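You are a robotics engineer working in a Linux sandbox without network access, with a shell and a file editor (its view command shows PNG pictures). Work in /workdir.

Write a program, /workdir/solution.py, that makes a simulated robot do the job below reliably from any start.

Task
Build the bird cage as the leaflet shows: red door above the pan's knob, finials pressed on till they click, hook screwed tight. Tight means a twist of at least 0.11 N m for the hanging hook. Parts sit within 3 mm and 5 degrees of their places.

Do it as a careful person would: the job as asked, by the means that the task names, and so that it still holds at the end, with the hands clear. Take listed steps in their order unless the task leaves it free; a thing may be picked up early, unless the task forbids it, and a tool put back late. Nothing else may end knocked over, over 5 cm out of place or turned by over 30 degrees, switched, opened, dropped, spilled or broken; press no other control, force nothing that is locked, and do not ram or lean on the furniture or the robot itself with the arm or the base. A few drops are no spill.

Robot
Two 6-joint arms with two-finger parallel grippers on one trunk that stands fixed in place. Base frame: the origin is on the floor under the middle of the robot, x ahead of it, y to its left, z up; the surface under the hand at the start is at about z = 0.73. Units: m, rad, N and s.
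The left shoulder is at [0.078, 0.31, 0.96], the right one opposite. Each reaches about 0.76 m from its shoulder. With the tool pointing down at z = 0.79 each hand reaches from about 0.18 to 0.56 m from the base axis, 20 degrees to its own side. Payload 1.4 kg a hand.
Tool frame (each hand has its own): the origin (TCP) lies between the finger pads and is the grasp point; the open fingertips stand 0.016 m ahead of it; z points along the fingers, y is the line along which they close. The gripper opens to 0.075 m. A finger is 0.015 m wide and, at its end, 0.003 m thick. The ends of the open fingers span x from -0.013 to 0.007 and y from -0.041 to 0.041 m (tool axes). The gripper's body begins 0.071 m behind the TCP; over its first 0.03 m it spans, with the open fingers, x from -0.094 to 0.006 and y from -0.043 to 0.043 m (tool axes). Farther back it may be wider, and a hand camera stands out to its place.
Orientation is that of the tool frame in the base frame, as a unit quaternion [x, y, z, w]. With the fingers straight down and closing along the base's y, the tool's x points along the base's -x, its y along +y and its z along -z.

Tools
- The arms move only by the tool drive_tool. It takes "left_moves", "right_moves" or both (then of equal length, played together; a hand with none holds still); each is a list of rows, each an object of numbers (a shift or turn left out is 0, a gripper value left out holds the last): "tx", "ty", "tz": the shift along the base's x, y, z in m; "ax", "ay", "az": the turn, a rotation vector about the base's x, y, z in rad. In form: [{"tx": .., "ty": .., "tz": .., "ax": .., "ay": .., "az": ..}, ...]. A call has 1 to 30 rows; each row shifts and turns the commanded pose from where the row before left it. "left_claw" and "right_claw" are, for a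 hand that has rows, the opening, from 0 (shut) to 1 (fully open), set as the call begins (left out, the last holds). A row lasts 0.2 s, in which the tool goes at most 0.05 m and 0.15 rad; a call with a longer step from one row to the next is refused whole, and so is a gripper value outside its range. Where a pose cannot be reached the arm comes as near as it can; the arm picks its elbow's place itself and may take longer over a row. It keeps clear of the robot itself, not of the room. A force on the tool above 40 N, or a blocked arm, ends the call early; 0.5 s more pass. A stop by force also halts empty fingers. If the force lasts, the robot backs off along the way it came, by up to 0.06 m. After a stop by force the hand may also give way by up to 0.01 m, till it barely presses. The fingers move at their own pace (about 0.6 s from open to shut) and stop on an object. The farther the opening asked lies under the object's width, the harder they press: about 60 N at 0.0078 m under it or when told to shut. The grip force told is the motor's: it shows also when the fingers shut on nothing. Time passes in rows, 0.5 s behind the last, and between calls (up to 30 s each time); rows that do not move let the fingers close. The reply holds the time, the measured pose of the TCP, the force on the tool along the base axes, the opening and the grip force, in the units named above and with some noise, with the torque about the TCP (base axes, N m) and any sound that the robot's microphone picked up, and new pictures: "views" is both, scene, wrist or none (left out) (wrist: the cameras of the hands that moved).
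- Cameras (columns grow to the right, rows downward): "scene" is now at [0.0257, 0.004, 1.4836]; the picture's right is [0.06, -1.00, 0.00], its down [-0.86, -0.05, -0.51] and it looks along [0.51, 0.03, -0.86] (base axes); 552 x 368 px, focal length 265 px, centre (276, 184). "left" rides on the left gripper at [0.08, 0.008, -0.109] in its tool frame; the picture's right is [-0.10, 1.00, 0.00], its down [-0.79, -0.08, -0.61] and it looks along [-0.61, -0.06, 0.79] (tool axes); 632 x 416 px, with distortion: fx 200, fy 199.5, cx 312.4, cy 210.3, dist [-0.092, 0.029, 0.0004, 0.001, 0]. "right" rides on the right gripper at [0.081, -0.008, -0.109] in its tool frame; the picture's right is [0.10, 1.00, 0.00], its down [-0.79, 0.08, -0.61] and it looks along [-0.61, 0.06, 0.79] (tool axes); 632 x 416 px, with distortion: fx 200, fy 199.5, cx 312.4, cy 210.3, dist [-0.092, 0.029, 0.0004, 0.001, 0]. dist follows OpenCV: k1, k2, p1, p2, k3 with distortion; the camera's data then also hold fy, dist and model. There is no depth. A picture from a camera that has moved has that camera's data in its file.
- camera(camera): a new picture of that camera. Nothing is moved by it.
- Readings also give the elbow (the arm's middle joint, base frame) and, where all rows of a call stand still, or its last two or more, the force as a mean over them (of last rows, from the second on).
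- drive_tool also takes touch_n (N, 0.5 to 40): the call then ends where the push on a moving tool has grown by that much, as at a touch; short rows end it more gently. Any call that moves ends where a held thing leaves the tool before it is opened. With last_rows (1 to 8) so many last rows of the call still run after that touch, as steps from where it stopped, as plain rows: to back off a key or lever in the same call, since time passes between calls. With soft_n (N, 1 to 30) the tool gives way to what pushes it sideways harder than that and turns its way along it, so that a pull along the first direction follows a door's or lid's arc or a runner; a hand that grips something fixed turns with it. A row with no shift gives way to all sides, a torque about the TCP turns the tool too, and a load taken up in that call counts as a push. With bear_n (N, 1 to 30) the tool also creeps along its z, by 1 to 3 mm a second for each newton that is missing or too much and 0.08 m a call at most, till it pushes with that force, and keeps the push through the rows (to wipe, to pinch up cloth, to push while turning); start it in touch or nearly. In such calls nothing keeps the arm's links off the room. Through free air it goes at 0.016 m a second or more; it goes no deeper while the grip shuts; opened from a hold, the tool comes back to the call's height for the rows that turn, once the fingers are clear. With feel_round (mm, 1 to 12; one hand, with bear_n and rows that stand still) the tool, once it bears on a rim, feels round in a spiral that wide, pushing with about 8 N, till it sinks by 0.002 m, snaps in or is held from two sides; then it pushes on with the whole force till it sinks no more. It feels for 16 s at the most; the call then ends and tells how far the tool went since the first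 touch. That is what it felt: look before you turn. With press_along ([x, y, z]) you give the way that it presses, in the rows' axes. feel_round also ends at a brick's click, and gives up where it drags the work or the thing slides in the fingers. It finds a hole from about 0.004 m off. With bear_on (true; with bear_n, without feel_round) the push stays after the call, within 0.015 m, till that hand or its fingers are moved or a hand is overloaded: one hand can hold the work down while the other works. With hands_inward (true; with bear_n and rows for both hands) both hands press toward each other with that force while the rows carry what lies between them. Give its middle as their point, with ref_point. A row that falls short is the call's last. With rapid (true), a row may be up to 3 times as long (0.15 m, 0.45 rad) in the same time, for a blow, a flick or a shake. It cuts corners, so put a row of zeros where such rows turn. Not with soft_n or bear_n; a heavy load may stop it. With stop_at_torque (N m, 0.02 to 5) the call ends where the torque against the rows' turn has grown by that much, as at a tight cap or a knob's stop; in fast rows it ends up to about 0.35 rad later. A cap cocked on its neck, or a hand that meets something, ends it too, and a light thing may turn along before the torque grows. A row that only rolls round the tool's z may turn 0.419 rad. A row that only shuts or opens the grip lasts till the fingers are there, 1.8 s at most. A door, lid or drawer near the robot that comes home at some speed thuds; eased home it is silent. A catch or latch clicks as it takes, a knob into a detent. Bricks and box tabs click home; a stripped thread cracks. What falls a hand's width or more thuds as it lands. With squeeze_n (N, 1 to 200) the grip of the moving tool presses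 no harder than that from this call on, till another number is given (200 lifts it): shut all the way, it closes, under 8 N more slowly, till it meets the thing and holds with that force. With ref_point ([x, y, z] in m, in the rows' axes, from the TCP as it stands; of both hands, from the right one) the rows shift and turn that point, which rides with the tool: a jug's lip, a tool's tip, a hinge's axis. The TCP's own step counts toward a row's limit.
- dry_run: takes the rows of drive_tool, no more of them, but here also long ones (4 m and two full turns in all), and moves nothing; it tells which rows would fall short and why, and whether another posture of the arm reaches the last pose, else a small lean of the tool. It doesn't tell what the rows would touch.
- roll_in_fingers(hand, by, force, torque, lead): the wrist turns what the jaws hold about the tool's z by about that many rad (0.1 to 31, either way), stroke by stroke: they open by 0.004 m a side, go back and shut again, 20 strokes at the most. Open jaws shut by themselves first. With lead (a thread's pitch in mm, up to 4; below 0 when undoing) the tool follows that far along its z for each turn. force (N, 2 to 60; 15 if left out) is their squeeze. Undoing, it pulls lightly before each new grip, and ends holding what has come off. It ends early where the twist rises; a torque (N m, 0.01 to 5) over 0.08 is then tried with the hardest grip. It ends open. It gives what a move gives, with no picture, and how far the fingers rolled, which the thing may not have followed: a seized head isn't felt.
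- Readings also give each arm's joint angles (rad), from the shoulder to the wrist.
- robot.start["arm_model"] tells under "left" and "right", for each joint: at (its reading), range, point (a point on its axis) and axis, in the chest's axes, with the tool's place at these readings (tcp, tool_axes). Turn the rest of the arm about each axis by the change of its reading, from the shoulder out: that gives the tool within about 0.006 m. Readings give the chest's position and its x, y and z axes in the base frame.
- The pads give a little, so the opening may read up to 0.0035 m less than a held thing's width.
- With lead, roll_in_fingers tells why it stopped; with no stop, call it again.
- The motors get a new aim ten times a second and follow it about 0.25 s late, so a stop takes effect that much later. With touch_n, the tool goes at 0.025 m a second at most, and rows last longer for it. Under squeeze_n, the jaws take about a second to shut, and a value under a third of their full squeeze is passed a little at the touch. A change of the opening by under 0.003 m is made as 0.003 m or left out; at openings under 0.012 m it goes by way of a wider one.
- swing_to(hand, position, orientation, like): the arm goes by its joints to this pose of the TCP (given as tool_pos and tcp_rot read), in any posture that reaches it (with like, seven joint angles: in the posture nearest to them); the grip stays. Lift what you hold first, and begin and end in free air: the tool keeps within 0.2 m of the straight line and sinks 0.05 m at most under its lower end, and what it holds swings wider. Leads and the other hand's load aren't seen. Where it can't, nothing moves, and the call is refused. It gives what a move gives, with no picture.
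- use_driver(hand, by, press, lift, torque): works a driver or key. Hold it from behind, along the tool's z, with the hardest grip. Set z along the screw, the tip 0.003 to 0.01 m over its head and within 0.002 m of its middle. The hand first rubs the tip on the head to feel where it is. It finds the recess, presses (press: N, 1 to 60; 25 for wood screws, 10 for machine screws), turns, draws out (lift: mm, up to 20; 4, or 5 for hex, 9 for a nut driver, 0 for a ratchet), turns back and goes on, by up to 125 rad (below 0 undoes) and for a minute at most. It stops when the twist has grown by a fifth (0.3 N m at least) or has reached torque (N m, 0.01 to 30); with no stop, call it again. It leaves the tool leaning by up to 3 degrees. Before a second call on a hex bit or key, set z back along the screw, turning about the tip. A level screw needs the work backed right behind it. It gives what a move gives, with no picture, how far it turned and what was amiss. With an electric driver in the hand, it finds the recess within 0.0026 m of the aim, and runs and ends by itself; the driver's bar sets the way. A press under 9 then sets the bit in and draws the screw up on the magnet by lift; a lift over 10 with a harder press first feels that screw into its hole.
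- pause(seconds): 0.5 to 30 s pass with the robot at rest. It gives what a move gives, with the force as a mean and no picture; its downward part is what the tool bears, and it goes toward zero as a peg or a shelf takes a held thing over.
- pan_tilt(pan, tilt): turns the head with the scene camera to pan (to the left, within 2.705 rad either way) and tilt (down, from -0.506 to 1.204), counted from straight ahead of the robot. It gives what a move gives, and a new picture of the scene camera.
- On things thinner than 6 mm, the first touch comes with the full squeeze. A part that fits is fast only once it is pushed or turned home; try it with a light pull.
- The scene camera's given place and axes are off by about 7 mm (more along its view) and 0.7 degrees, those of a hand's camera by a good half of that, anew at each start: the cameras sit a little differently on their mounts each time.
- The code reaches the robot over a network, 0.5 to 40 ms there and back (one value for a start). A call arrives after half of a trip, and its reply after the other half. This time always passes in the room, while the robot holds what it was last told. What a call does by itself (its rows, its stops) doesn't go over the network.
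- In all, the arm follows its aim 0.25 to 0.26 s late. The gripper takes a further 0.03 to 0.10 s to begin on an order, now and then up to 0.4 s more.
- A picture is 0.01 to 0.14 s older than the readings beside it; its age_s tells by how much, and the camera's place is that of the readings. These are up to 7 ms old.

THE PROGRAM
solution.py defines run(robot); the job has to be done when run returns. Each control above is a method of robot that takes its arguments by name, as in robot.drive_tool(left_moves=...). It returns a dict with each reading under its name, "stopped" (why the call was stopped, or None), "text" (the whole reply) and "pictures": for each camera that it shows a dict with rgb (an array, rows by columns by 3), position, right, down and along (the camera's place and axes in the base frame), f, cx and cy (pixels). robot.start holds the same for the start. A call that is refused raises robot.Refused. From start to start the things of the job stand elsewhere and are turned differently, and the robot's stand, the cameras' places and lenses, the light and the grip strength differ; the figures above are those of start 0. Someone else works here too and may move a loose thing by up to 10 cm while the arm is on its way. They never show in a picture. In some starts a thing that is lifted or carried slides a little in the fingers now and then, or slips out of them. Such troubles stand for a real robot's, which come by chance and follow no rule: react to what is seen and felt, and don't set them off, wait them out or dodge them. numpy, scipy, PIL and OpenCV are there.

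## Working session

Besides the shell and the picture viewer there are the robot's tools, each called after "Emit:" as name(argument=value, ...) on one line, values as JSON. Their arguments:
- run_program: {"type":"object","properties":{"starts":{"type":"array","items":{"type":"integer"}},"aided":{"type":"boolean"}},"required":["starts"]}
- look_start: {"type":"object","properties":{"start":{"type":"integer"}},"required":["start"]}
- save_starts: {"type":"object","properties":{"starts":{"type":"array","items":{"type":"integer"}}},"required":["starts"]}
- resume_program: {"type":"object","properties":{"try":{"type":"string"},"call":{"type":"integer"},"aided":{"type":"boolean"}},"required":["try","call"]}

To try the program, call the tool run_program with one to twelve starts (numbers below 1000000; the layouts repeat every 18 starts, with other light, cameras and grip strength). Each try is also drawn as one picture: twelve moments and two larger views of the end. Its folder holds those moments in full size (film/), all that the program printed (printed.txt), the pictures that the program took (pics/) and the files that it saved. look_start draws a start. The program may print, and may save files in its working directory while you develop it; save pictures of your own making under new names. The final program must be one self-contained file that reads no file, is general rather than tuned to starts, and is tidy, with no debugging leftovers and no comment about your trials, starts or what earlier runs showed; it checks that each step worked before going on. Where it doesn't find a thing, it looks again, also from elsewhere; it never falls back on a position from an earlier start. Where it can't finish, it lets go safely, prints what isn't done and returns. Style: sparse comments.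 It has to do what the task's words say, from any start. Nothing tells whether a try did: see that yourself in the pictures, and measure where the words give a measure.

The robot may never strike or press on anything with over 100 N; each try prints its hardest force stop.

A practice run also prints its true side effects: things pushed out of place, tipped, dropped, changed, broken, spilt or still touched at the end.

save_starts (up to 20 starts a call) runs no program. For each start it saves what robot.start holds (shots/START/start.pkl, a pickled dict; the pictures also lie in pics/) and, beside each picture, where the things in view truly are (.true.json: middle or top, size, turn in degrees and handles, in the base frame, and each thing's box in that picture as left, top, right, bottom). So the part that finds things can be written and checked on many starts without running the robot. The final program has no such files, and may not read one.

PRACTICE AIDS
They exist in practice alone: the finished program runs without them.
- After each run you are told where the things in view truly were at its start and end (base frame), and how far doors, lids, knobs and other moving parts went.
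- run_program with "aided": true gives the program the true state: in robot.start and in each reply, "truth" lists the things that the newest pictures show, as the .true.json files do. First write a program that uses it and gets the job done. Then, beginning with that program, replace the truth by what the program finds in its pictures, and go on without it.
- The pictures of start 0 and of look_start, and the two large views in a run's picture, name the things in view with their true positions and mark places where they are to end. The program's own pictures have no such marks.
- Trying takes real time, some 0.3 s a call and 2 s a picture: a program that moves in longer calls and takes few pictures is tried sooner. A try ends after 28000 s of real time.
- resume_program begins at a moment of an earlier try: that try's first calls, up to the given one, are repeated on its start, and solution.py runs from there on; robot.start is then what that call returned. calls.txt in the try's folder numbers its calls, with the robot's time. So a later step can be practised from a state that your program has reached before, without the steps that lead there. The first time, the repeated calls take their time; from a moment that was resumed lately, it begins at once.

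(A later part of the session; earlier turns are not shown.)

```bash
cd /workdir && cat src/f_find.py src/g_plan.py src/b_parts.py
```

```text
# ---------------------------------------------------------------- finding things on the table

class Pattern:
    """Coloured points on a thing and on what it holds, and points around it where its main colour must end."""

    def __init__(self, members):
        self.members = members
        self.kind = kind = members[0][0]
        rng = np.random.default_rng(0)
        corners = np.concatenate([apply(M, k.mesh.corners) for k, M in self.members])
        low, high = corners.min(0), corners.max(0)
        points, stuffs = [], []
        for azimuth in range(45, 360, 90):
            eye = pose(rz(azimuth) @ rx(170 if kind is RACK else 155)) @ shift(0, 0, -1)
            seen = apply(inv(eye), corners)
            seen = seen[:, :2] / seen[:, 2:]
            xy = rng.uniform(seen.min(0), seen.max(0), (1500, 2))
            depth, _, stuff, _ = cast(xy, [(k.mesh, inv(eye) @ M) for k, M in self.members])
            points.append(apply(eye, np.c_[xy, np.ones(len(xy))] * depth[:, None]))
            stuffs.append(stuff)
        points, stuffs = np.concatenate(points), np.concatenate(stuffs)
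        if kind in (CUP, RACK):
            stuffs[points[:, 2] < high[2] - (0.0005 if kind is CUP else 0.012)] = ANY
        present = [s for s in np.unique(stuffs) if s not in (ANY, SLATE) and (stuffs == s).sum() > 8]
        share = np.sqrt([(stuffs == s).sum() for s in present])
        pick = np.concatenate([rng.choice(np.flatnonzero(stuffs == s), int(n)) for s, n in zip(present, 100 * share / share.sum())])
        main = present[share.argmax()]
        own = points[stuffs == main]
        around = np.c_[rng.uniform(low[:2] - 0.03, high[:2] + 0.03, (2000, 2)), np.zeros(2000)]
        gap = cdist(around[:, :2], own[:1500, :2]).min(1)
        around = around[(gap > 0.008) & (gap < (0.04 if kind is RACK else 0.02))][:50]
        around[:, 2] = np.percentile(own[:, 2], 80)
        order = rng.permutation(len(pick) + len(around))
        self.points = np.r_[points[pick], around][order]
        self.stuff = np.r_[stuffs[pick], np.full(len(around), main)][order]
        self.outside = order >= len(pick)
        self.size = np.linalg.norm(high[:2] - low[:2]) / 2


class Finder:
    def __init__(self, world, pic):
        self.world, self.pic = world, pic
        self.view = inv(world.camera_pose(pic))
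        self.ground = world.table.pose
        scale = pic.f[0] / (1.15 * (world.camera_pose(pic)[2, 3] - TABLE_Z))
        tone = tones(cv2.GaussianBlur(pic.rgb, (0, 0), 0.7))
        light, chroma = np.ascontiguousarray(tone[..., 2]), tone[..., 0] + 1j * tone[..., 1]

        def bump(size):
            side = min(2 * int(size * scale / 2) + 3, 61)
            return cv2.morphologyEx(light, cv2.MORPH_TOPHAT, cv2.getStructuringElement(cv2.MORPH_ELLIPSE, (side, side)))

        grey = np.clip(2 - np.abs(chroma) / 0.15, 0, 1)
        self.maps = np.zeros((len(COLOUR_TABLE),) + light.shape, np.float32)
        for stuff in (WOOD, CANE, BRASS, BEECH):
            pure = complex(*COLOURS[stuff][:2])
            self.maps[stuff] = np.clip(np.abs(chroma) / abs(pure) / 0.4 - 0.3, 0, 1) * np.exp(-(np.angle(chroma / pure) / 0.45) ** 4)
        self.maps[CHINA] = grey * np.clip(bump(0.014) / 0.25 - 0.15, 0, 1)
        self.maps[IVORY] = grey * np.clip(bump(0.035) / 0.4 - 0.4, 0, 1)
        self.maps[STEEL] = grey * np.clip((-tone[..., 0] - tone[..., 1]) / 0.08, 0, 1)
        self.maps[:, [0, -1]] = self.maps[:, :, [0, -1]] = 0

    def hidden(self, bodies):
        mask = np.zeros(self.maps.shape[1:], np.uint8)
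        for mesh, M in bodies:
            quads = apply(self.view @ M, mesh.quads)
            for quad in np.rint(self.pic.project(quads[quads[..., 2].min(1) > 0.01])).astype(np.int32):
                cv2.fillConvexPoly(mask, quad, 1)
        return cv2.dilate(mask, np.ones((3, 3))) > 0

    def colour_score(self, pattern, places, count, maps):
        M = self.view @ self.ground
        P, stuff, outside = pattern.points[:count].astype(np.float32), pattern.stuff[:count], pattern.outside[:count]
        label = np.where(outside, -1, stuff)
        groups = (label[:, None] == np.unique(label)).astype(np.float32)
        scores = []
        for part in np.array_split(places.astype(np.float32), len(places) // 8000 + 1):
            c, s = np.cos(np.radians(part[:, 2:])), np.sin(np.radians(part[:, 2:]))
            Q = np.stack([part[:, :1] + c * P[:, 0] - s * P[:, 1], part[:, 1:2] + s * P[:, 0] + c * P[:, 1], P[:, 2] + 0 * c], -1)
            uv = np.clip(np.rint(self.pic.project(apply(M, Q))), 0, self.pic.size - 1).astype(int)
            value = np.where(outside, 1 - self.maps[stuff, uv[..., 1], uv[..., 0]], maps[stuff, uv[..., 1], uv[..., 0]])
            scores.append(np.exp(np.log(value @ (groups / groups.sum(0)) + 0.03) @ groups.mean(0)))
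        return np.concatenate(scores)

    def candidates(self, pattern, low, high, others, keep=10):
        """Best places by colour, within a rectangle and clear of the other things."""
        bodies = [(t.kind.mesh, t.pose) for t in others] + [b for arm in self.world.arms.values() for b in arm.bodies()]
        fine = np.where(self.hidden(bodies), np.minimum(self.maps, 0.15), self.maps)
        coarse = np.array([cv2.blur(cv2.dilate(m, np.ones((3, 3))), (3, 3)) for m in fine])
        step = np.clip(pattern.size / 7, 0.003, 0.011)
        grid = np.stack(np.meshgrid(np.arange(low[0], high[0], step), np.arange(low[1], high[1], step), [0]), -1).reshape(-1, 3)
        grid = grid[self.pic.inside(self.pic.project(apply(self.view @ self.ground, grid)))]
        for thing in others:
            local = apply(inv(thing.pose) @ self.ground, grid)[:, :2]
            grid = grid[~((local > thing.kind.low[:2] - 0.008) & (local < thing.kind.high[:2] + 0.008)).all(1)]
        if not len(grid):
            return []
        turns = pattern.kind.turns
        places = np.concatenate([grid + (0, 0, yaw) for yaw in (np.arange(0, 360 / turns, 10) if turns else [0])])
        places = places[np.argsort(-self.colour_score(pattern, places, 30, coarse))[:8000]]
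        rng, jitter = np.random.default_rng(0), np.array([step, step, 10 * (turns > 0)]) / 2
        for scale, count, maps in ((1, 800, coarse), (0.6, 400, fine), (0.3, 400, fine)):
            places = places[np.argsort(-self.colour_score(pattern, places, None, maps))]
            cells = np.unique(np.floor(places / (jitter * 2 + 1e-9)), axis=0, return_index=True)[1]
            places = places[np.sort(cells)[:count]]
            places = np.r_[places, np.repeat(places, 6, 0) + rng.normal(size=(6 * len(places), 3)) * jitter * scale]
        scores, found = self.colour_score(pattern, places, None, fine), []
        while len(found) < keep and scores.max() > 0.3:
            k = scores.argmax()
            found.append((scores[k], self.ground @ pose(rz(places[k, 2]), np.r_[places[k, :2], 0])))
            scores[(np.linalg.norm(places[:, :2] - places[k, :2], axis=1) < 0.015) & (np.abs(wrap(places[:, 2] - places[k, 2])) < 12)] = 0
        return found

    def edge_score(self, members, X, sd=spread(4, 4, 0.5, 0.2, 0.2, 3)):
        """Share of the edges that are found, after settling the pose on them."""
        share = 0.0
        for scale in (1, 0.4):
            o = Outline(self.pic, [(k.mesh, self.view @ X @ M) for k, M in members], range(len(members)), 2)
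            if len(o.uv) < 12:
                return 0.0, X
            A = o.gain @ adjoint(self.view @ X) * sd * scale
            o.scan(np.clip(3 * np.linalg.norm(A, axis=1).max(), 4, 30))
            z = o.search(A, 600)
            share, X = o.agree(A @ z).mean(), X @ twist(z * sd * scale)
        return share, X

    def find(self, pattern, low, high, others):
        """Score and pose of the likeliest place."""
        found = [(0.0, None, 0, 0)]
        for colour, X in self.candidates(pattern, low, high, others):
            edges, X = self.edge_score(pattern.members, X)
            found.append(((colour + edges) / 2, X, colour, edges))
        return max(found, key=lambda f: f[0])


# ---------------------------------------------------------------- keeping clear

FAR = 0.04
JOINT_SPAN = np.array([0.5, 0.45, 0.4, 0.25, 0.2, 0.12])
TRUNK = Kind('trunk', box(0, 1, 0, 1, 0, 1, ANY), [(-300, 172, -450, 450, 0, 930), (-100, 80, -60, 60, 900, 1600)], 1)


def link_balls(points):
    """Balls along the upper arm, forearm and wrist; points as Chain.frames gives them."""
    S, E, P, W = (points[..., k, :] for k in (1, 2, 3, 4))
    centres = [S + t * (E - S) for t in (0.1, 0.4, 0.7, 1)] + [E + t * (P - E) for t in (0.25, 0.5, 0.75, 1)] + [W]
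    return np.stack(centres, -2), np.array([0.06, 0.06, 0.06, 0.06, 0.055, 0.05, 0.05, 0.05, 0.047])


def load_points(world, arm):
    """Points on whatever a hand carries, in the tool frame."""
    loads = [apply(inv(arm.pose) @ t.pose, t.kind.points) for t in world.things if t.rides_on(arm)]
    return np.concatenate(loads + [np.zeros((0, 3))])


class Space:
    """Clearance of one arm from the things, the fences around them, the trunk and the other arm."""

    def __init__(self, world, arm, width, skip=(), load=None, alone=False):
        self.arm, self.floor, self.berth = arm, world.table.pose[2, 3], world.berth
        self.obstacles = [(t.kind, inv(t.pose)) for t in world.things if t not in skip and not t.rides_on(arm)]
        self.obstacles += [(kind, EYE) for kind in world.fences] + [(TRUNK, shift(-world.berth, 0, -world.berth))]
        load = load_points(world, arm) if load is None else load
        self.balls = np.r_[hand_balls(width), np.c_[load, np.zeros(len(load))]]
        self.other = None
        if not alone:
            other = next(a for a in world.arms.values() if a is not arm)
            self.avoid(other, other.q, other.width)

    def avoid(self, other, q, width):
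        T, points, _ = other.chain.frames(other.true_joints(q))
        hand, (links, radii) = hand_balls(width), link_balls(points)
        radii = np.r_[hand[:, 3], radii]
        self.other = np.r_[apply(T, hand[:, :3]), links], radii + (0.02 + self.berth) * (radii > 0)

    def clearance(self, Q):
        Q = np.atleast_2d(Q)
        T, points, _ = self.arm.chain.frames(Q + self.arm.bias(Q))
        links, link_radii = link_balls(points)
        P = np.concatenate([self.balls[:, :3] @ T[:, :3, :3].transpose(0, 2, 1) + T[:, None, :3, 3], links[:, 3:]], 1)
        radius = np.tile(np.r_[self.balls[:, 3], link_radii[3:]], len(Q))
        P = P.reshape(-1, 3)
        gap = np.minimum(P[:, 2] - radius - self.floor, FAR)
        for kind, M in self.obstacles:
            local = apply(M, P)
            near = np.flatnonzero(np.maximum(kind.low - local, local - kind.high).max(1) < gap + radius)
            gap[near] = np.minimum(gap[near], kind.distance(local[near]) - radius[near])
        if self.other is not None:
            centres, radii = self.other
            low, high = (centres - radii[:, None]).min(0), (centres + radii[:, None]).max(0)
            near = np.flatnonzero(np.maximum(low - P, P - high).max(1) < gap + radius)
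            for part in np.array_split(near, len(near) // 4000 + 1):
                gap[part] = np.minimum(gap[part], (cdist(P[part], centres) - radii).min(1) - radius[part])
        return gap.reshape(len(Q), -1).min(1)

    def path(self, start, goal, margin=0.022):
        """Postures that lead from start to goal, by a roadmap whose edges are checked only when needed."""
        ends = np.array([start, goal])
        tight, widening = self.clearance(ends) - 0.002, 0.15

        def free(Q):
            away = np.linalg.norm((Q[:, None] - ends) * JOINT_SPAN, axis=2)
            return self.clearance(Q) >= np.minimum((tight + widening * away).min(1), margin)

        def edge_free(a, b):
            Q = np.linspace(a, b, 3 + int(np.linalg.norm((b - a) * JOINT_SPAN) / 0.012))
            return free(Q[2::4] if len(Q) > 8 else Q[1:2]).all() and free(Q).all()

        if edge_free(start, goal):
            return [goal]
        rng = np.random.default_rng(0)
        exits = [self.arm.reach(moved(T, d * unit(up * UP - back * T[:3, 2] * (1, 1, flat))))
                 for T in (self.arm.chain.tool(self.arm.true_joints(q)) for q in ends)
                 for d in (0.03, 0.06, 0.1) for up, back, flat in ((1, 0, 1), (1, 1, 1), (0, 1, 1), (0.01, 1, 0))]
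        for count, size, widening in ((150, 0.6, 0.15), (200, 0.6, 0.03), (500, 1.0, 0.03), (1200, 1.6, 0)):
            mix = np.clip(rng.uniform(-0.5, 1.5, (count, 1)), 0, 1)
            T = self.arm.chain.tool(start + mix * (goal - start))
            T[:, :3, 3] += size * rng.normal((-0.03, 0, 0.13), (0.07, 0.07, 0.1), (count, 3))
            T[:, :3, :3] = Rotation.from_rotvec(size * rng.normal(0, 0.3, (count, 3))).as_matrix() @ T[:, :3, :3]
            Q = np.r_[exits, np.clip(self.arm.chain.solve(T), JOINT_LOW + 0.1, JOINT_HIGH - 0.1)]
            Q = Q[joint_room(Q) > 0]
            Q = np.r_[ends, Q[free(Q)]]
            cost, checked = cdist(Q * JOINT_SPAN, Q * JOINT_SPAN) + 0.05, set()
            for _ in range(count // 3):
                total, before = dijkstra(cost, indices=0, return_predecessors=True)
                if not np.isfinite(total[1]):
                    break
                route = [1]
                while route[0]:
                    route.insert(0, before[route[0]])
                for a, b in zip(route, route[1:]):
                    if (a, b) not in checked and not edge_free(Q[a], Q[b]):
                        cost[a, b] = cost[b, a] = np.inf
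                        break
                    checked.add((a, b))
                else:
                    return list(Q[route[1:]])
        return None


class Floor:
    """Where the base can be slid to between the other things, on a grid of places and turns."""

    CELL = 0.002

    def __init__(self, world, base, front, ignored=()):
        free = np.ones((500, 500), np.uint8)
        obstacles = [(t.kind, t.pose) for t in world.things if not (t.rides_on(base) or t in ignored or t.in_hand)]
        for kind, M in obstacles + [(kind, EYE) for kind in world.fences]:
            for centre, half in zip(kind.centres, kind.halves):
                cv2.fillConvexPoly(free, cv2.convexHull(self.cells(apply(M, centre + half * list(product(SIGNS, repeat=3))))), 0)
        self.field = cv2.distanceTransform(free, cv2.DIST_L2, 5) * self.CELL
        points = np.concatenate([apply(inv(base.pose) @ t.pose, t.kind.points) for t in world.things if t.rides_on(base)])
        hull = cv2.convexHull(points[:, :2].astype(np.float32))[:, 0]
        rim = [np.linspace(a, b, 2 + int(np.linalg.norm(b - a) / 0.012)) for a, b in zip(hull, np.roll(hull, 1, 0))]
        self.rim, self.front, self.here = np.pad(np.concatenate(rim), ((0, 0), (0, 1))), front, base.pose

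    def cells(self, P):
        return np.clip(np.rint((P[..., :2] + (0, 0.5)) / self.CELL), 0, 499).astype(np.int32)

    def room(self, P):
        """Least distance of some points from the other things."""
        column, line = np.moveaxis(self.cells(P), -1, 0)
        return self.field[line, column].min(-1)

    def gap(self, B):
        overhang = self.front - 0.015 - apply(B, QUARTERS * BASE.high)[:, 0].min()
        return min(self.room(apply(B, self.rim)), -overhang)

    def explore(self):
        """Poses that the base can reach with some room around it, as (effort, node), the easiest first."""
        x, y, z = self.here[:3, 3]
        xs, ys = np.arange(37, 70) / 100, np.arange(-20, 26) / 100
        places = np.stack(np.meshgrid(xs, ys, [z], indexing='ij'), -1).reshape(-1, 1, 3)
        turns, gaps = np.arange(0, 360, 7.5), []
        for yaw in turns:
            nearest = places[:, 0, 0] + (QUARTERS * BASE.high @ rz(yaw).T)[:, 0].min()
            gaps.append(np.minimum(self.room(places + self.rim @ rz(yaw).T), nearest + 0.015 - self.front))
        self.nodes = np.array([(*place[0], yaw) for yaw in turns for place in places])
        self.gaps = np.concatenate(gaps)
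        index = np.arange(len(self.nodes)).reshape(len(turns), len(xs), len(ys))
        start = index[round(yaw_of(self.here) / 7.5) % len(turns), np.abs(xs - x).argmin(), np.abs(ys - y).argmin()]
        pairs = [(index, np.roll(index, 1, 0)), (index[:, 1:], index[:, :-1]), (index[..., 1:], index[..., :-1])]
        a, b = np.concatenate([np.reshape(pair, (2, -1)) for pair in pairs], 1)
        gap = np.minimum(self.gaps[a], self.gaps[b])
        keep = gap >= min(0.002, self.gaps[start])
        graph = coo_matrix((1 + (0.012 / np.maximum(gap[keep], 0.001)) ** 2, (a[keep], b[keep])), (index.size,) * 2)
        effort, self.before = dijkstra(graph, False, start, return_predecessors=True)
        return [(effort[k], k) for k in np.argsort(effort) if effort[k] < 3000 and self.gaps[k] > 0.012]

    def pose(self, node):
        return pose(rz(self.nodes[node, 3]), self.nodes[node, :3])

    def route(self, node):
        """Poses at short intervals along a straightened way to a node."""
        path = [node]
        while self.before[path[0]] >= 0:
            path.insert(0, self.before[path[0]])
        route = [self.here]
        while len(path) > 1 or len(route) == 1:
            for k in range(len(path) - 1, -1, -1):
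                way = [between(route[-1], self.pose(path[k]), t) for t in np.linspace(0, 1, k + 3)[1:]]
                if k <= 1 or min(map(self.gap, way)) >= min(self.gaps[path[:k + 1]].min(), 0.014) - 0.002:
                    break
            count = steps_between(route[-1], way[-1], 0.04, 0.27)
            route, path = route + [between(route[-1], way[-1], (i + 1) / count) for i in range(count)], path[k:]
        return route[1:]


# ---------------------------------------------------------------- the kit (mm)

SIGNS = (-1, 1)
QUARTERS = np.array([(a, b, 0) for a in SIGNS for b in SIGNS])


class Kind:
    """Shape of a part. Blocks (x0, x1, y0, y1, z0, z1, corner radius) stand in for it in clearance checks."""

    def __init__(self, name, solids, blocks, turns, plain=(), mass=0.03):
        self.name, self.turns, self.mass = name, turns, mass
        self.mesh = Mesh(solids, plain)
        blocks = np.array([tuple(b) + (0,) * (7 - len(b)) for b in blocks], float) * MM
        self.centres = (blocks[:, 0:6:2] + blocks[:, 1:6:2]) / 2
        self.halves = np.abs(blocks[:, 0:6:2] - blocks[:, 1:6:2]) / 2
        self.radii = blocks[:, 6]
        self.low, self.high = (self.centres - self.halves).min(0), (self.centres + self.halves).max(0)
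        points = []
        for centre, half, radius in zip(self.centres, self.halves, self.radii):
            grid = np.stack(np.meshgrid(*(np.linspace(-h, h, 2 + int(h / 0.009)) for h in half)), -1).reshape(-1, 3)
            grid = grid[(np.abs(grid) > half - 1e-6).any(1)]
            if radius:
                grid[:, :2] = unit(grid[:, :2]) * np.minimum(np.linalg.norm(grid[:, :2], axis=1, keepdims=True), radius)
            points.append(centre + grid)
        self.points = np.concatenate(points)

    def distance(self, P):
        d = np.abs(P[:, None] - self.centres) - self.halves
        flat = np.linalg.norm(np.maximum(d[..., :2] + self.radii[:, None], 0), axis=2) - self.radii
        return np.hypot(np.maximum(flat, 0), np.maximum(d[..., 2], 0)).min(1)

    def symmetries(self):
        return [pose(rz(a)) for a in np.arange(0, 360, 360 / (self.turns or 24))]


def boxes(blocks, stuff):
    return [solid for b in blocks for solid in box(*b, stuff)]


def drum(r, z0, z1, x=0):
    return x - r, x + r, -r, r, z0, z1, r


def make_base():
    floor, back, beam = (-103, 103, -83, 83, 0, 7.2), (-77, 77, 59, 83, 7.2, 45.8), (-77, 77, -83, -59, 27.2, 45.8)
    sides = [(s * 77, s * 103, -83, 83, 7.2, 45.8) for s in SIGNS]
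    ledges = [(s * 71.4, s * 77, -59, 59, 28.8, 37) for s in SIGNS]
    walls = [(s * a, s * b, -83, 83, 7.2, 45.8) for s in SIGNS for a, b in ((77, 83.8), (96.2, 103))]
    walls += [(s * 83.8, s * 96.2, a, b, 7.2, 45.8) for s in SIGNS for a, b in ((-83, -76.2), (-63.8, 63.8), (76.2, 83))]
    return Kind('base', boxes([floor, back, beam] + walls + ledges, WOOD), [floor, back, beam] + sides + ledges, 1, mass=0.5)


def make_pan():
    board, knob = (-85, 85, -75.3, -70.8, 0.8, 19), (-10.2, 10.2, -93.5, -75.3, 3.8, 16.3)
    tray = loft([rect(-74, 74, -70.9, 69.2, 0), rect(-74, 74, -70.9, 69.2, 15.6),
                 rect(-73, 73, -70.85, 68.2, 15.6), rect(-73, 73, -70.85, 68.2, 2.4)], STEEL)
    walls = [(s * 73, s * 74, -71, 69, 0, 15.6) for s in SIGNS] + [(-74, 74, 68, 69, 0, 15.6), (-74, 74, -71, 69, 0, 2.4)]
    return Kind('pan', tray + box(*board, WOOD) + box(*knob, BRASS), walls + [board, knob], 1, mass=0.15)


def make_grate():
    solids = boxes([(-67.3, 67.3, 13.1 * i - 1.8, 13.1 * i + 1.8, 0.5, 4.6) for i in range(-3, 4)], CANE)
    for s in SIGNS:
        solids += boxes([(s * 67.3, s * 76.2, -58.2, 58.2, 0, 5.5), (-67.3, 67.3, s * 50.5, s * 58.2, 0, 5.5)], CANE)
        solids += lathe([(20.7, 7), (20.7, 16), (16.8, 16), (16.8, 7)], WOOD, (40 * s, 0), closed=False)
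    discs = [solid for s in SIGNS for solid in lathe([(20.5, 4.6), (20.5, 7)], CANE, (40 * s, 0))]
    return Kind('grate', solids, [(-76, 76, -58, 58, 0, 5.5)] + [drum(20.7, 5, 16, 40 * s) for s in SIGNS], 2, discs, 0.05)


def make_cup():
    profile = [(15.5, 0), (17.2, 20), (17.5, 24.3), (18, 30), (16.5, 30), (14, 2)]
    return Kind('cup', lathe(profile, [CHINA, BLUE, CHINA, CHINA, CHINA], n=24), [drum(18, 0, 30)], 0)


def make_post():
    solids = boxes([(-6, 6, -6, 6, 31.8, 171.3), (-5.9, 5.9, -5.9, 5.9, 0, 31.8)], WOOD)
    solids += boxes([(a * 3.8, a * 10.7, b * 3.8, b * 10.7, 31.8, 171.3) for a in SIGNS for b in SIGNS], WOOD)
    solids += lathe([(3.9, 171.3), (3.9, 188.8), (2, 193)], CANE, n=14)
    return Kind('post', solids, [(-10.7, 10.7, -10.7, 10.7, 32, 171), (-6, 6, -6, 6, 0, 32), drum(4, 171, 193)], 4, mass=0.04)


def make_panel(name, half, bars, pitch, extra=(), blocks=(), turns=2):
    frame = [(s * (half - 9.9), s * half, -2.9, 2.9, 0, 139) for s in SIGNS]
    frame += [(9.9 - half, half - 9.9, -2.9, 2.9, a, b) for a, b in ((0, 14.3), (78.6, 86), (125.6, 139))]
    rods = [solid for i in range(bars) for solid in
            lathe([(1.6, 14.3), (1.6, 125.6)], CANE, ((i - (bars - 1) / 2) * pitch, 0), n=4)]
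    return Kind(name, boxes(frame, CANE) + list(extra), [(-half, half, -2.9, 2.9, 0, 139)] + list(blocks), turns, rods, 0.04)


def make_short():
    cradles = [(x + a, x + b, 2.9, 14.7, z0, z1) for x in (-28, 28)
               for a, b, z0, z1 in ((-8.6, 8.6, 78.4, 86.4), (-8.6, -6, 86.4, 95.5), (6, 8.6, 86.4, 95.5))]
    return make_panel('short panel', 63.5, 8, 12, boxes(cradles, WOOD), cradles, 1)


def make_door():
    frame = [(s * 25, s * 30, -2.6, 2.6, 15, 72) for s in SIGNS] + [(-25, 25, -2.6, 2.6, a, a + 5) for a in (15, 67)]
    return make_panel('door panel', 83.5, 11, 12.3, boxes(frame, RED))


def make_roof():
    solids = box(-103, 103, -83, 83, 0, 8.2, WOOD) + loft([rect(-72.3, 72.3, -60, 60, 8.2), rect(-10, 10, -8, 8, 32.5)], CANE)
    solids += lathe([(13.9, 30), (13.9, 46.8)], WOOD) + lathe([(2.4, 46.8), (2.4, 57.5)], BRASS, n=10)
    for x in (-90, 90):
        for y in (-70, 70):
            solids += lathe([(4.6, 8.2), (4.6, 8.3)], ANY, (x, y), n=12)
    steps = [(-x, x, -0.83 * x, 0.83 * x, 8, z) for x, z in ((62, 15), (45, 22), (28, 28))]
    return Kind('roof', solids, [(-103, 103, -83, 83, 0, 8.2), drum(13.9, 28, 46.8), drum(2.5, 47, 58)] + steps, 2, mass=0.2)


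def make_hook():
    arc = [(13.8 * np.cos(a), 0, 42.1 + 13.8 * np.sin(a)) for a in np.radians(np.linspace(-50, 180, 9))]
    wire = [(0, 0, 19.6), (0, 0, 26.3)] + arc
    solids = placed(lathe([(12.7, 0), (12.7, 15), (3, 19.6)], BRASS, n=8), rz(22.5))
    solids += [solid for a, b in zip(wire, wire[1:]) for solid in rod(a, b, 2.1, BRASS)]
    return Kind('hook', solids, [drum(12, 0, 17), (-16, 16, -2, 2, 28, 58), drum(3, 17, 28)], 1)


def make_holder(name, blocks, turns=2):
    return Kind(name, boxes(blocks, SLATE), blocks, turns)


BASE, PAN, GRATE, CUP, POST, ROOF, HOOK = (make() for make in (make_base, make_pan, make_grate, make_cup, make_post, make_roof, make_hook))
SHORT, DOOR, LONG = make_short(), make_door(), make_panel('plain panel', 83.5, 11, 12.3)
PERCH = Kind('perch', placed(lathe([(4.9, -86), (4.9, 86)], BEECH, n=16), ry(90)), [(-86, 86, -4.9, 4.9, -4.9, 4.9)], 2)
FINIAL = Kind('finial', lathe([(8.9, 0), (8.9, 13.2), (4.2, 16.7), (8.3, 20.5), (6.3, 25.6), (3.7, 28.1), (1, 30)], IVORY, n=16),
              [drum(8.9, 0, 30)], 0)
CAGE = make_holder('cage', [(-103, 103, -83, 83, 0, 207)])
BLOCK = make_holder('post block', [(-100.3, 100.3, -27, 27, 0, 37.4)])
STRIP = make_holder('strip', [(-110, 110, -24.8, 24.8, 0, 7)], 1)
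REST = make_holder('perch rest', [(-59.4, 59.4, -32.2, 32.2, 0, 4.8)] + [
    (s * 54.8, s * 59.4, a, b, 4.8, 20.2) for s in SIGNS for a, b in ((-32.2, -25.5), (-14.5, 14.5), (25.5, 32.2))])
RACK = make_holder('rack', [(-85, 85, -100.4, 100.4, 0, 7.5)] + [
    (-85, 85, y + s * 3.9, y + s * 12.7, 7.5, 31) for y in 52.2 * np.arange(-1.5, 2) for s in SIGNS], 1)


def at(x, y, z, yaw=0):
    return pose(rz(yaw), np.multiply((x, y, z), MM))


def spread(x, y, z, roll, pitch, yaw):
    """Standard deviations given in mm and degrees."""
    return np.r_[np.multiply((x, y, z), MM), np.radians((roll, pitch, yaw))]


# What stands in each holder, and how loosely
CONTENTS = {
    BLOCK: [(POST, at(x, 0, 5.8), spread(0.7, 0.7, 0.4, 0.7, 0.7, 5)) for x in (-78, -26, 26, 78)],
    RACK: [(kind, at(0, 52.2 * (i - 1.5), 7.7), spread(3, 0.6, 0.3, 1.5, 0.2, 0.4)) for i, kind in enumerate((SHORT, SHORT, LONG, DOOR))],
    REST: [(PERCH, at(0, y, 20.6), spread(3, 0.7, 0.5, 0.01, 0.3, 0.5)) for y in (-20, 20)],
    STRIP: [(FINIAL, at(x, 0, 7), spread(3, 3, 0.3, 0.3, 0.3, 0.01)) for x in (-88, -46, -4, 38)]
    + [(HOOK, at(86, 0, 7, -90), spread(3, 3, 0.3, 0.3, 0.3, 15))],
}


# ---------------------------------------------------------------- the hand (tool frame, mm)

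# Sections of a finger: z, from x, to x, thickness, share of that thickness at the back
FINGER_SECTIONS = ((-51.3, -47.6, 7.1, 23.3, 0.3), (-11.7, -26.8, 6.8, 7.3, 0.4), (12, -9.2, 7.5, 2.4, 0.7), (15.9, -4, 6.2, 2.5, 0.7))
FINGER_RINGS = np.array([[(a, 0.6, z), (b, 0.6, z), (b, 0.6 + t, z), (a, 0.6 + k * t, z)] for z, a, b, t, k in FINGER_SECTIONS])
OPEN_WIDTH = 0.075


def make_finger(side):
    rings = FINGER_RINGS if side > 0 else FINGER_RINGS[:, ::-1] * (1, -1, 1)
    triangles = [([q[0], q[i], q[i + 1], q[i + 1]], s) for q, s in loft(rings, BLACK)[0] for i in (1, 2)]
    return Mesh([triangles], box(-60, 13, 0, side * 25, -73, -49, BLACK))


FINGER_MESHES = [make_finger(s) for s in SIGNS]
PALM_MESH = Mesh([], boxes([(-94, 8, -46, 46, -84, -70), (-50, 12, -24, 24, -75, -57)], BLACK)
                 + lathe([(33, -200), (33, -80)], BLACK, (-44.5, 0), n=10))
LINK_MESH = Mesh([], lathe([(55, -40), (55, 290)], ANY, n=8))


def hand_balls(width):
    """Centres and radii (m) of balls that cover the hand."""
    rings = [a + (b - a) * t for a, b, n in zip(FINGER_RINGS, FINGER_RINGS[1:], (3, 3, 1)) for t in np.arange(n) / n]
    rings += [FINGER_RINGS[-1], np.array([(-58, 0.6, -66), (13, 0.6, -66), (13, 24, -66), (-58, 18, -66)])]
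    skin = [r[i] + (r[j] - r[i]) * t for r in rings for i, j in ((0, 1), (3, 2)) for t in np.linspace(0, 1, 2 + int((r[1, 0] - r[0, 0]) / 14))]
    skin = np.c_[np.array(skin) + (0, width / MM / 2, 0), np.zeros(len(skin))]
    balls = [(x, y, -80, 10) for x in np.linspace(-85, 0, 5) for y in np.linspace(-36, 36, 5)]
    balls += [(x, y, -68, 10) for x in (-42, -20, 2) for y in (-14, 14)]
    balls += [(-44.5, 0, z, 36) for z in (-112, -140, -168)]
    balls += [(84, 0, -114, 22)] + [(x, 0, -132 + 0.2 * x, 12) for x in (0, 20, 40, 60)]
    return np.r_[skin, skin * (1, -1, 1, 1), balls] * MM
```

```bash
cd /workdir && cat src/a_geo.py src/c_view.py
```

```text
import re
from collections import Counter
from contextlib import suppress
from functools import cache, partial
from itertools import product

import cv2
import numpy as np
from scipy.ndimage import gaussian_filter1d
from scipy.sparse import coo_matrix
from scipy.sparse.csgraph import dijkstra
from scipy.spatial.distance import cdist
from scipy.spatial.transform import Rotation

MM = 0.001
EYE = np.eye(4)
UP = np.array([0.0, 0.0, 1.0])
DOWN = np.diag([-1.0, 1.0, -1.0])


# ---------------------------------------------------------------- rigid motions

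def rot(v):
    return cv2.Rodrigues(np.asarray(v, float))[0]


def rotvec(R):
    return Rotation.from_matrix(R).as_rotvec()


def rx(deg):
    return rot([np.radians(deg), 0, 0])


def ry(deg):
    return rot([0, np.radians(deg), 0])


def rz(deg):
    return rot([0, 0, np.radians(deg)])


def pose(R=None, p=(0, 0, 0)):
    M = np.eye(4)
    if R is not None:
        M[:3, :3] = R
    M[:3, 3] = p
    return M


def shift(x, y, z):
    return pose(None, (x, y, z))


def moved(T, offset):
    T = np.array(T)
    T[..., :3, 3] += offset
    return T


def inv(M):
    return pose(M[:3, :3].T, -M[:3, :3].T @ M[:3, 3])


def apply(M, P):
    return np.asarray(P, float) @ np.swapaxes(M[..., :3, :3], -1, -2) + M[..., :3, 3]


def twist(v):
    return pose(rot(v[3:]), v[:3])


def untwist(M):
    return np.r_[M[:3, 3], rotvec(M[:3, :3])]


def skew(v):
    return np.array([[0, -v[2], v[1]], [v[2], 0, -v[0]], [-v[1], v[0], 0]])


def adjoint(M):
    A = np.zeros((6, 6))
    A[:3, :3] = A[3:, 3:] = M[:3, :3]
    A[:3, 3:] = skew(M[:3, 3]) @ M[:3, :3]
    return A


def unit(v):
    v = np.asarray(v, float)
    return v / np.maximum(np.linalg.norm(v, axis=-1, keepdims=True), 1e-12)


def yaw_of(M):
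    return np.degrees(np.arctan2(M[1, 0], M[0, 0]))


def tilt_of(M):
    return np.degrees(np.arccos(np.clip(M[2, 2], -1, 1)))


def wrap(deg, period=360):
    return (deg + period / 2) % period - period / 2


def between(A, B, t):
    return pose(rot(t * rotvec(B[:3, :3] @ A[:3, :3].T)) @ A[:3, :3], A[:3, 3] + t * (B[:3, 3] - A[:3, 3]))


# ---------------------------------------------------------------- meshes (built in mm)

ANY, WOOD, CANE, BRASS, IVORY, CHINA, STEEL, SLATE, BLACK, RED, BLUE, BEECH = range(12)


def loft(rings, stuff, closed=True):
    """Quads between counter-clockwise rings of points, listed from the bottom up."""
    rings = np.asarray(rings, float)
    stuffs = np.broadcast_to(stuff, len(rings) - 1)
    n = rings.shape[1]
    faces = [([a[i], a[(i + 1) % n], b[(i + 1) % n], b[i]], s)
             for a, b, s in zip(rings, rings[1:], stuffs) for i in range(n)]
    if closed:
        for ring, s in ((rings[0][::-1], stuffs[0]), (rings[-1], stuffs[-1])):
            faces += [([ring[0], ring[i], ring[i + 1], ring[min(i + 2, n - 1)]], s) for i in range(1, n - 1, 2)]
    return [faces]


def rect(x0, x1, y0, y1, z):
    (x0, x1), (y0, y1) = sorted((x0, x1)), sorted((y0, y1))
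    return [(x0, y0, z), (x1, y0, z), (x1, y1, z), (x0, y1, z)]


def box(x0, x1, y0, y1, z0, z1, stuff):
    return loft([rect(x0, x1, y0, y1, z0), rect(x0, x1, y0, y1, z1)], stuff)


def lathe(profile, stuff, at=(0, 0), n=20, closed=True):
    a = (np.arange(n) + 0.5) * 2 * np.pi / n
    return loft([np.c_[at[0] + r * np.cos(a), at[1] + r * np.sin(a), np.full(n, z)] for r, z in profile], stuff, closed)


def placed(solids, R=None, p=(0, 0, 0)):
    M = pose(R, p)
    return [[(apply(M, quad), s) for quad, s in faces] for faces in solids]


def rod(a, b, r, stuff, n=6):
    d = np.subtract(b, a, dtype=float)
    R = Rotation.align_vectors([d], [UP])[0].as_matrix()
    return placed(lathe([(r, 0), (r, np.linalg.norm(d))], stuff, n=n), R, a)


class Mesh:
    """Quads for ray casting and their edges. Edges of 'plain' solids only hide things."""

    def __init__(self, solids, plain=()):
        quads, stuffs, edges, sides = [], [], [], []
        for k, faces in enumerate(list(solids) + list(plain)):
            seen = {}
            for quad, stuff in faces:
                keys = [tuple(np.round(v, 4) + 0.0) for v in quad]
                for i in range(4):
                    a, b = keys[i], keys[(i + 1) % 4]
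                    if a != b and k < len(solids):
                        if (b, a) in seen:
                            edges.append((quad[i], quad[(i + 1) % 4]))
                            sides.append((seen[b, a], len(quads)))
                        seen[a, b] = len(quads)
                quads.append(quad)
                stuffs.append(stuff)
        self.quads = np.array(quads) * MM
        self.stuff = np.array(stuffs)
        q = self.quads
        cross = np.cross(q[:, 2] - q[:, 0], q[:, 3] - q[:, 1])
        self.area = np.linalg.norm(cross, axis=1) / 2
        self.normals = unit(cross)
        self.edges = np.array(edges).reshape(-1, 2, 3) * MM
        self.sides = np.array(sides, int).reshape(-1, 2)
        a, b = self.sides.T
        self.sharp = ((self.normals[a] * self.normals[b]).sum(1) < 0.45) | (self.stuff[a] != self.stuff[b])
        self.low, self.high = q.min((0, 1)), q.max((0, 1))
        self.corners = np.array([[x, y, z] for x in (self.low[0], self.high[0])
                                 for y in (self.low[1], self.high[1]) for z in (self.low[2], self.high[2])])


# ---------------------------------------------------------------- pictures

# log(R/G), log(G/B), log brightness against the table: means, then spreads
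COLOURS = {
    WOOD: (0.62, 0.36, -0.35, 0.16, 0.16, 0.60),
    CANE: (0.12, 0.66, 0.30, 0.09, 0.20, 0.60),
    BRASS: (0.20, 1.15, 0.00, 0.12, 0.50, 0.60),
    IVORY: (0.01, 0.10, 0.55, 0.05, 0.08, 0.35),
    CHINA: (-0.01, -0.03, 0.35, 0.05, 0.08, 0.40),
    STEEL: (-0.07, -0.08, 0.15, 0.06, 0.08, 0.55),
    SLATE: (0.02, 0.02, -0.60, 0.07, 0.08, 0.50),
    BLACK: (-0.02, -0.05, -1.00, 0.08, 0.10, 0.45),
    RED: (1.30, 0.05, -0.45, 0.40, 0.25, 0.50),
    BLUE: (-0.15, -0.45, -0.40, 0.15, 0.25, 0.45),
    BEECH: (0.14, 0.28, 0.00, 0.06, 0.08, 0.55),
}
COLOUR_TABLE = np.array([(0, 0, 0, 9, 9, 9)] + [COLOURS[s] for s in sorted(COLOURS)], np.float32)


class Picture:
    def __init__(self, camera, data):
        self.camera = camera
        self.f = np.array([data['f'], data.get('fy', data['f'])], float)
        self.c = np.array([data['cx'], data['cy']]) - 0.5
        self.dist = np.asarray(data.get('dist', np.zeros(5)), float)
        axes = np.c_[data['right'], data['down'], data['along']]
        self.read = pose(Rotation.from_matrix(axes).as_matrix(), data['position'])
        rgb = data['rgb'].astype(np.float32)
        self.size = np.array(rgb.shape[1::-1])
        self.rgb = rgb / self.table_grey(rgb)

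    @staticmethod
    def table_grey(rgb):
        px = cv2.blur(rgb, (5, 5))[::4, ::4].reshape(-1, 3) + 1
        tone = np.log(px[:, :2] / px[:, 1:])
        lit = (px.mean(1) > 60) & (px.max(1) < 235)
        centre = np.zeros(2)
        for reach in (0.25, 0.12, 0.08):
            grey = lit & (np.abs(tone - centre).max(1) < reach)
            if grey.sum() < 50:
                return np.full(3, 110, np.float32)
            centre = np.median(tone[grey], 0)
        return (np.exp([centre[0], 0, -centre[1]]) * np.median(px[grey, 1])).astype(np.float32)

    def bend(self, xy):
        k1, k2, p1, p2, k3 = self.dist
        x, y = xy[..., 0], xy[..., 1]
        r2 = x * x + y * y
        g = 1 + r2 * (k1 + r2 * (k2 + r2 * k3))
        return np.stack([x * g + 2 * p1 * x * y + p2 * (r2 + 2 * x * x),
                         y * g + p1 * (r2 + 2 * y * y) + 2 * p2 * x * y], -1) * self.f + self.c

    def project(self, P):
        return self.bend(np.clip(P[..., :2] / np.maximum(P[..., 2:], 1e-4), -3, 3))

    def inside(self, uv, margin=2):
        return ((uv >= margin) & (uv <= self.size - 1 - margin)).all(-1)

    def sample(self, uv, image=None):
        image = self.rgb if image is None else image
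        flat = uv.reshape(-1, 2).astype(np.float32)
        n = len(flat)
        grid = np.zeros((n // 1024 + 1, 1024, 2), np.float32)
        grid.reshape(-1, 2)[:n] = flat
        out = cv2.remap(image, grid, None, cv2.INTER_LINEAR, borderMode=cv2.BORDER_REPLICATE)
        return out.reshape((-1,) + image.shape[2:])[:n].reshape(uv.shape[:-1] + image.shape[2:])


def tones(rgb):
    c = np.log(np.maximum(rgb, 0) + 0.04)
    return np.stack([c[..., 0] - c[..., 1], c[..., 1] - c[..., 2], np.log(np.maximum(rgb.mean(-1), 0) + 0.04)], -1)


def likeness(tone, stuff):
    """0 to 1: how well a colour suits a material."""
    t = COLOUR_TABLE[stuff]
    d2 = (((tone - t[..., :3]) / t[..., 3:]) ** 2).sum(-1)
    return 1 / (1 + (d2 / 7) ** 2)


def cast(xy, bodies):
    """First hit of each ray (x, y, 1) on bodies [(mesh, pose in the camera)]: depth, body, material, normal."""
    n = len(xy)
    depth, body, stuff, normal = np.full(n, 9.0), np.full(n, -1), np.zeros(n, int), np.zeros((n, 3))
    rays = np.c_[xy, np.ones(n)]
    for k, (mesh, M) in enumerate(bodies):
        c = apply(M, mesh.corners)
        if c[:, 2].max() < 0.005:
            continue
        near = np.arange(n)
        if c[:, 2].min() > 0.005:
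            c = c[:, :2] / c[:, 2:]
            near = np.flatnonzero(((xy >= c.min(0)) & (xy <= c.max(0))).all(1))
        if not len(near):
            continue
        N = mesh.normals @ M[:3, :3].T
        Q = apply(M, mesh.quads)
        d = (N * Q[:, 0]).sum(1)
        front = np.flatnonzero(d < 0)
        if not len(front):
            continue
        walls = np.cross(np.roll(Q[front], -1, 1), Q[front]).transpose(1, 2, 0).astype(np.float32)
        for part in np.array_split(near, len(near) * len(front) // 400000 + 1):
            r = rays[part].astype(np.float32)
            hit = r @ walls[0] >= 0
            for w in walls[1:]:
                hit &= r @ w >= 0
            i, f = np.nonzero(hit)
            i, f = part[i], front[f]
            t = d[f] / np.minimum((rays[i] * N[f]).sum(1), -1e-9)
            order = np.argsort(-t)
            order = order[t[order] < depth[i[order]]]
            i, f = i[order], f[order]
            depth[i], body[i], stuff[i], normal[i] = t[order], k, mesh.stuff[f], N[f]
    return depth, body, stuff, normal


class Outline:
    """Points along the visible edges of some bodies, and what the picture shows across each."""

    def __init__(self, pic, bodies, wanted, spacing=3.0):
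        found = [self.sample_edges(pic, k, *bodies[k], spacing) for k in wanted]
        body, edge, along, P, D = (np.concatenate(a) for a in zip(*found))
        xy = P[:, :2] / P[:, 2:]
        tangent = unit(D[:, :2] - xy * D[:, 2:])
        across = tangent[:, ::-1] * (1, -1) / pic.f[0]
        n = len(P)
        steps = (-0.15, 0.15, -1.8, 1.8)
        depth, owner, stuff, normal = (a.reshape((4, n) + a.shape[1:]) for a in
                                       cast(np.concatenate([xy + s * across for s in steps]), bodies))
        slack = 0.0004 + 0.008 * P[:, 2]
        own = (np.abs(depth[:2] - P[:, 2]) < slack) & (owner[:2] == body)
        shown = own.any(0) & (depth[:2].min(0) > P[:, 2] - slack)
        crease = (normal[0] * normal[1]).sum(1) < 0.8
        self.step = (stuff[0] != stuff[1])
        real = self.step | crease | (np.abs(depth[0] - depth[1]) > 0.004)
        alone = (stuff[0] == stuff[2]) & (stuff[1] == stuff[3])
        for a, b in ((0, 2), (1, 3)):
            alone &= self.step | ((normal[a] * normal[b]).sum(1) > 0.8)
        keep = shown & real & alone
        self.pic, self.step, self.usable = pic, self.step[keep], keep[keep]
        self.body, self.edge, self.along, self.P = body[keep], edge[keep], along[keep], P[keep]
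        self.stuff = stuff[:2, keep]
        xy, tangent = xy[keep], tangent[keep]
        self.uv = pic.bend(xy)
        self.tangent = unit(pic.bend(xy + 1e-4 * tangent) - self.uv)
        self.normal = self.tangent[:, ::-1] * (1, -1)
        # pixels across the edge per metre that the point moves in the camera's frame
        g = np.stack([((pic.project(self.P + 1e-5 * e) - self.uv) * self.normal).sum(1) for e in np.eye(3)], 1) / 1e-5
        self.gain = np.c_[g, np.cross(self.P, g)]

    @staticmethod
    def sample_edges(pic, k, mesh, M, spacing):
        eye = inv(M)[:3, 3]
        facing = ((eye - mesh.edges[:, :1]) * mesh.normals[mesh.sides]).sum(2) > 0
        index = np.flatnonzero(np.where(mesh.sharp, facing.any(1), facing[:, 0] != facing[:, 1]))
        E = apply(M, mesh.edges[index])
        far = np.linalg.norm(E, axis=2)
        angle = np.linalg.norm(E[:, 0] / far[:, :1] - E[:, 1] / far[:, 1:], axis=1)
        count = np.floor(angle * pic.f[0] / spacing + (index * 0.618) % 1).astype(int)
        row = np.repeat(np.arange(len(index)), count)
        s = (np.arange(len(row)) - np.repeat(np.cumsum(count) - count, count) + 0.5) / count[row]
        t = s * far[row, 0] / (s * far[row, 0] + (1 - s) * far[row, 1])
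        D = E[row, 1] - E[row, 0]
        P = E[row, 0] + t[:, None] * D
        ok = (P[:, 2] > 0.015) & pic.inside(pic.project(P), 4)
        return np.full(ok.sum(), k), index[row][ok], t[ok], P[ok], D[ok]

    def scan(self, reach, keep=5):
        """Colour steps within reach pixels of each point: their offsets and how well they suit the model."""
        s = np.arange(-2 * int(reach + 4), 2 * int(reach + 4) + 1) / 2
        line = self.uv[:, None] + s[:, None] * self.normal[:, None]
        colour = sum(self.pic.sample(line + t * self.tangent[:, None]) for t in (-1.2, 0, 1.2)) / 3
        slope = gaussian_filter1d(colour, 1.5, axis=1, order=1) * 2
        grey = slope.mean(2)
        power = np.sqrt(grey ** 2 + 4 * ((slope - grey[..., None]) ** 2).mean(2))
        mid, left, right = power[:, 5:-5], power[:, 4:-6], power[:, 6:-4]
        tone = tones(gaussian_filter1d(colour, 1.0, axis=1))
        before, after = tone[:, 1:-9], tone[:, 9:-1]
        a, b = self.stuff[0][:, None], self.stuff[1][:, None]
        fit = likeness(before, a) * likeness(after, b)
        for side, other, stuff, beyond in ((before, after, a, b), (after, before, b, a)):
            fit *= np.where(beyond == ANY, 1 - 0.8 * np.minimum(likeness(other, stuff) / likeness(side, stuff), 1), 1)
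        contrast = mid / (colour[:, 5:-5].mean(2) + 0.25)
        score = fit * contrast ** 2 / (contrast ** 2 + 0.035 ** 2) * ((mid > left) & (mid >= right))
        score *= self.pic.inside(line[:, 5:-5]) & self.usable[:, None]
        offset = s[5:-5] + 0.25 * (right - left) / np.maximum(2 * mid - left - right, 1e-6)
        best = np.argsort(-score, 1)[:, :keep]
        self.score = np.take_along_axis(score, best, 1)
        self.offset = np.where(self.score > 0, np.take_along_axis(offset, best, 1), 99)

    def pull(self, moved, sigma):
        """Soft matches for points that have moved by so many pixels: target offsets and weights."""
        sigma = np.broadcast_to(sigma, moved.shape)[:, None]
        w = self.score * np.exp(-0.5 * ((self.offset - moved[:, None]) / sigma) ** 2)
        total = w.sum(1)
        return (w * self.offset).sum(1) / np.maximum(total, 1e-9), total / (total + 0.15)

    def merit(self, moved, sigma):
        w = self.score * np.exp(-0.5 * ((self.offset - moved[..., None]) / sigma) ** 2)
        return np.log1p(w.max(-1) / 0.15)

    def agree(self, moved):
        w = self.score * np.exp(-0.5 * ((self.offset - moved[:, None]) / 1.0) ** 2)
        return np.minimum(w.max(1) / 0.4, 1)

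    def settle(self, A, z, sigmas, noise=2.0):
        """Robust fit of whitened unknowns z, which move the points by A z pixels."""
        for sigma in sigmas:
            target, w = self.pull(A @ z, sigma)
            w = w / (noise * max(sigma, 1)) ** 2
            z = np.linalg.solve((A.T * w) @ A + np.eye(len(z)), (A.T * w) @ target)
        return z

    def search(self, A, tries=4000):
        """Like settle, but from the best of many guesses drawn from the prior."""
        pick = np.random.default_rng(0).permutation(len(A))[:400]
        _, size, modes = np.linalg.svd(A[pick], full_matrices=False)
        spread = size / np.sqrt(len(pick))
        modes = modes[:max(1, min(8, (spread > 0.7).sum()))]
        sigma = float(np.clip(spread[0] / 5, 1.2, 3.5))
        grid = np.arange(-70, 71, dtype=float)
        table = self.merit(grid[:, None] + np.zeros(len(A)), sigma).T[pick].astype(np.float32)
        rng, B = np.random.default_rng(1), A[pick] @ modes.T
        Z = rng.normal(size=(tries, len(modes))) * 1.2
        Z[0] = 0
        for jitter in (0.35, 0.15, 0):
            cell = np.clip(np.rint(Z @ B.T).astype(int) + 70, 0, 140)
            value = table[np.arange(len(pick)), cell].sum(1) * 0.15 - 0.5 * (Z ** 2).sum(1)
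            Z = Z[np.argsort(-value)[:60]]
            if jitter:
                Z = np.r_[Z, np.repeat(Z, 25, 0) + rng.normal(size=(25 * len(Z), len(modes))) * jitter]
        starts = [np.zeros(A.shape[1])] + [z @ modes for z in Z[:1]] + [z @ modes for z in Z[5::12]]
        ends = [self.settle(A, z, (sigma, sigma, 2, 1.5, 1.2)) for z in starts]
        weight = 0.15 * len(pick) / len(A)
        return max(ends, key=lambda z: self.merit(A @ z, 1.2).sum() * weight - 0.5 * z @ z)
```

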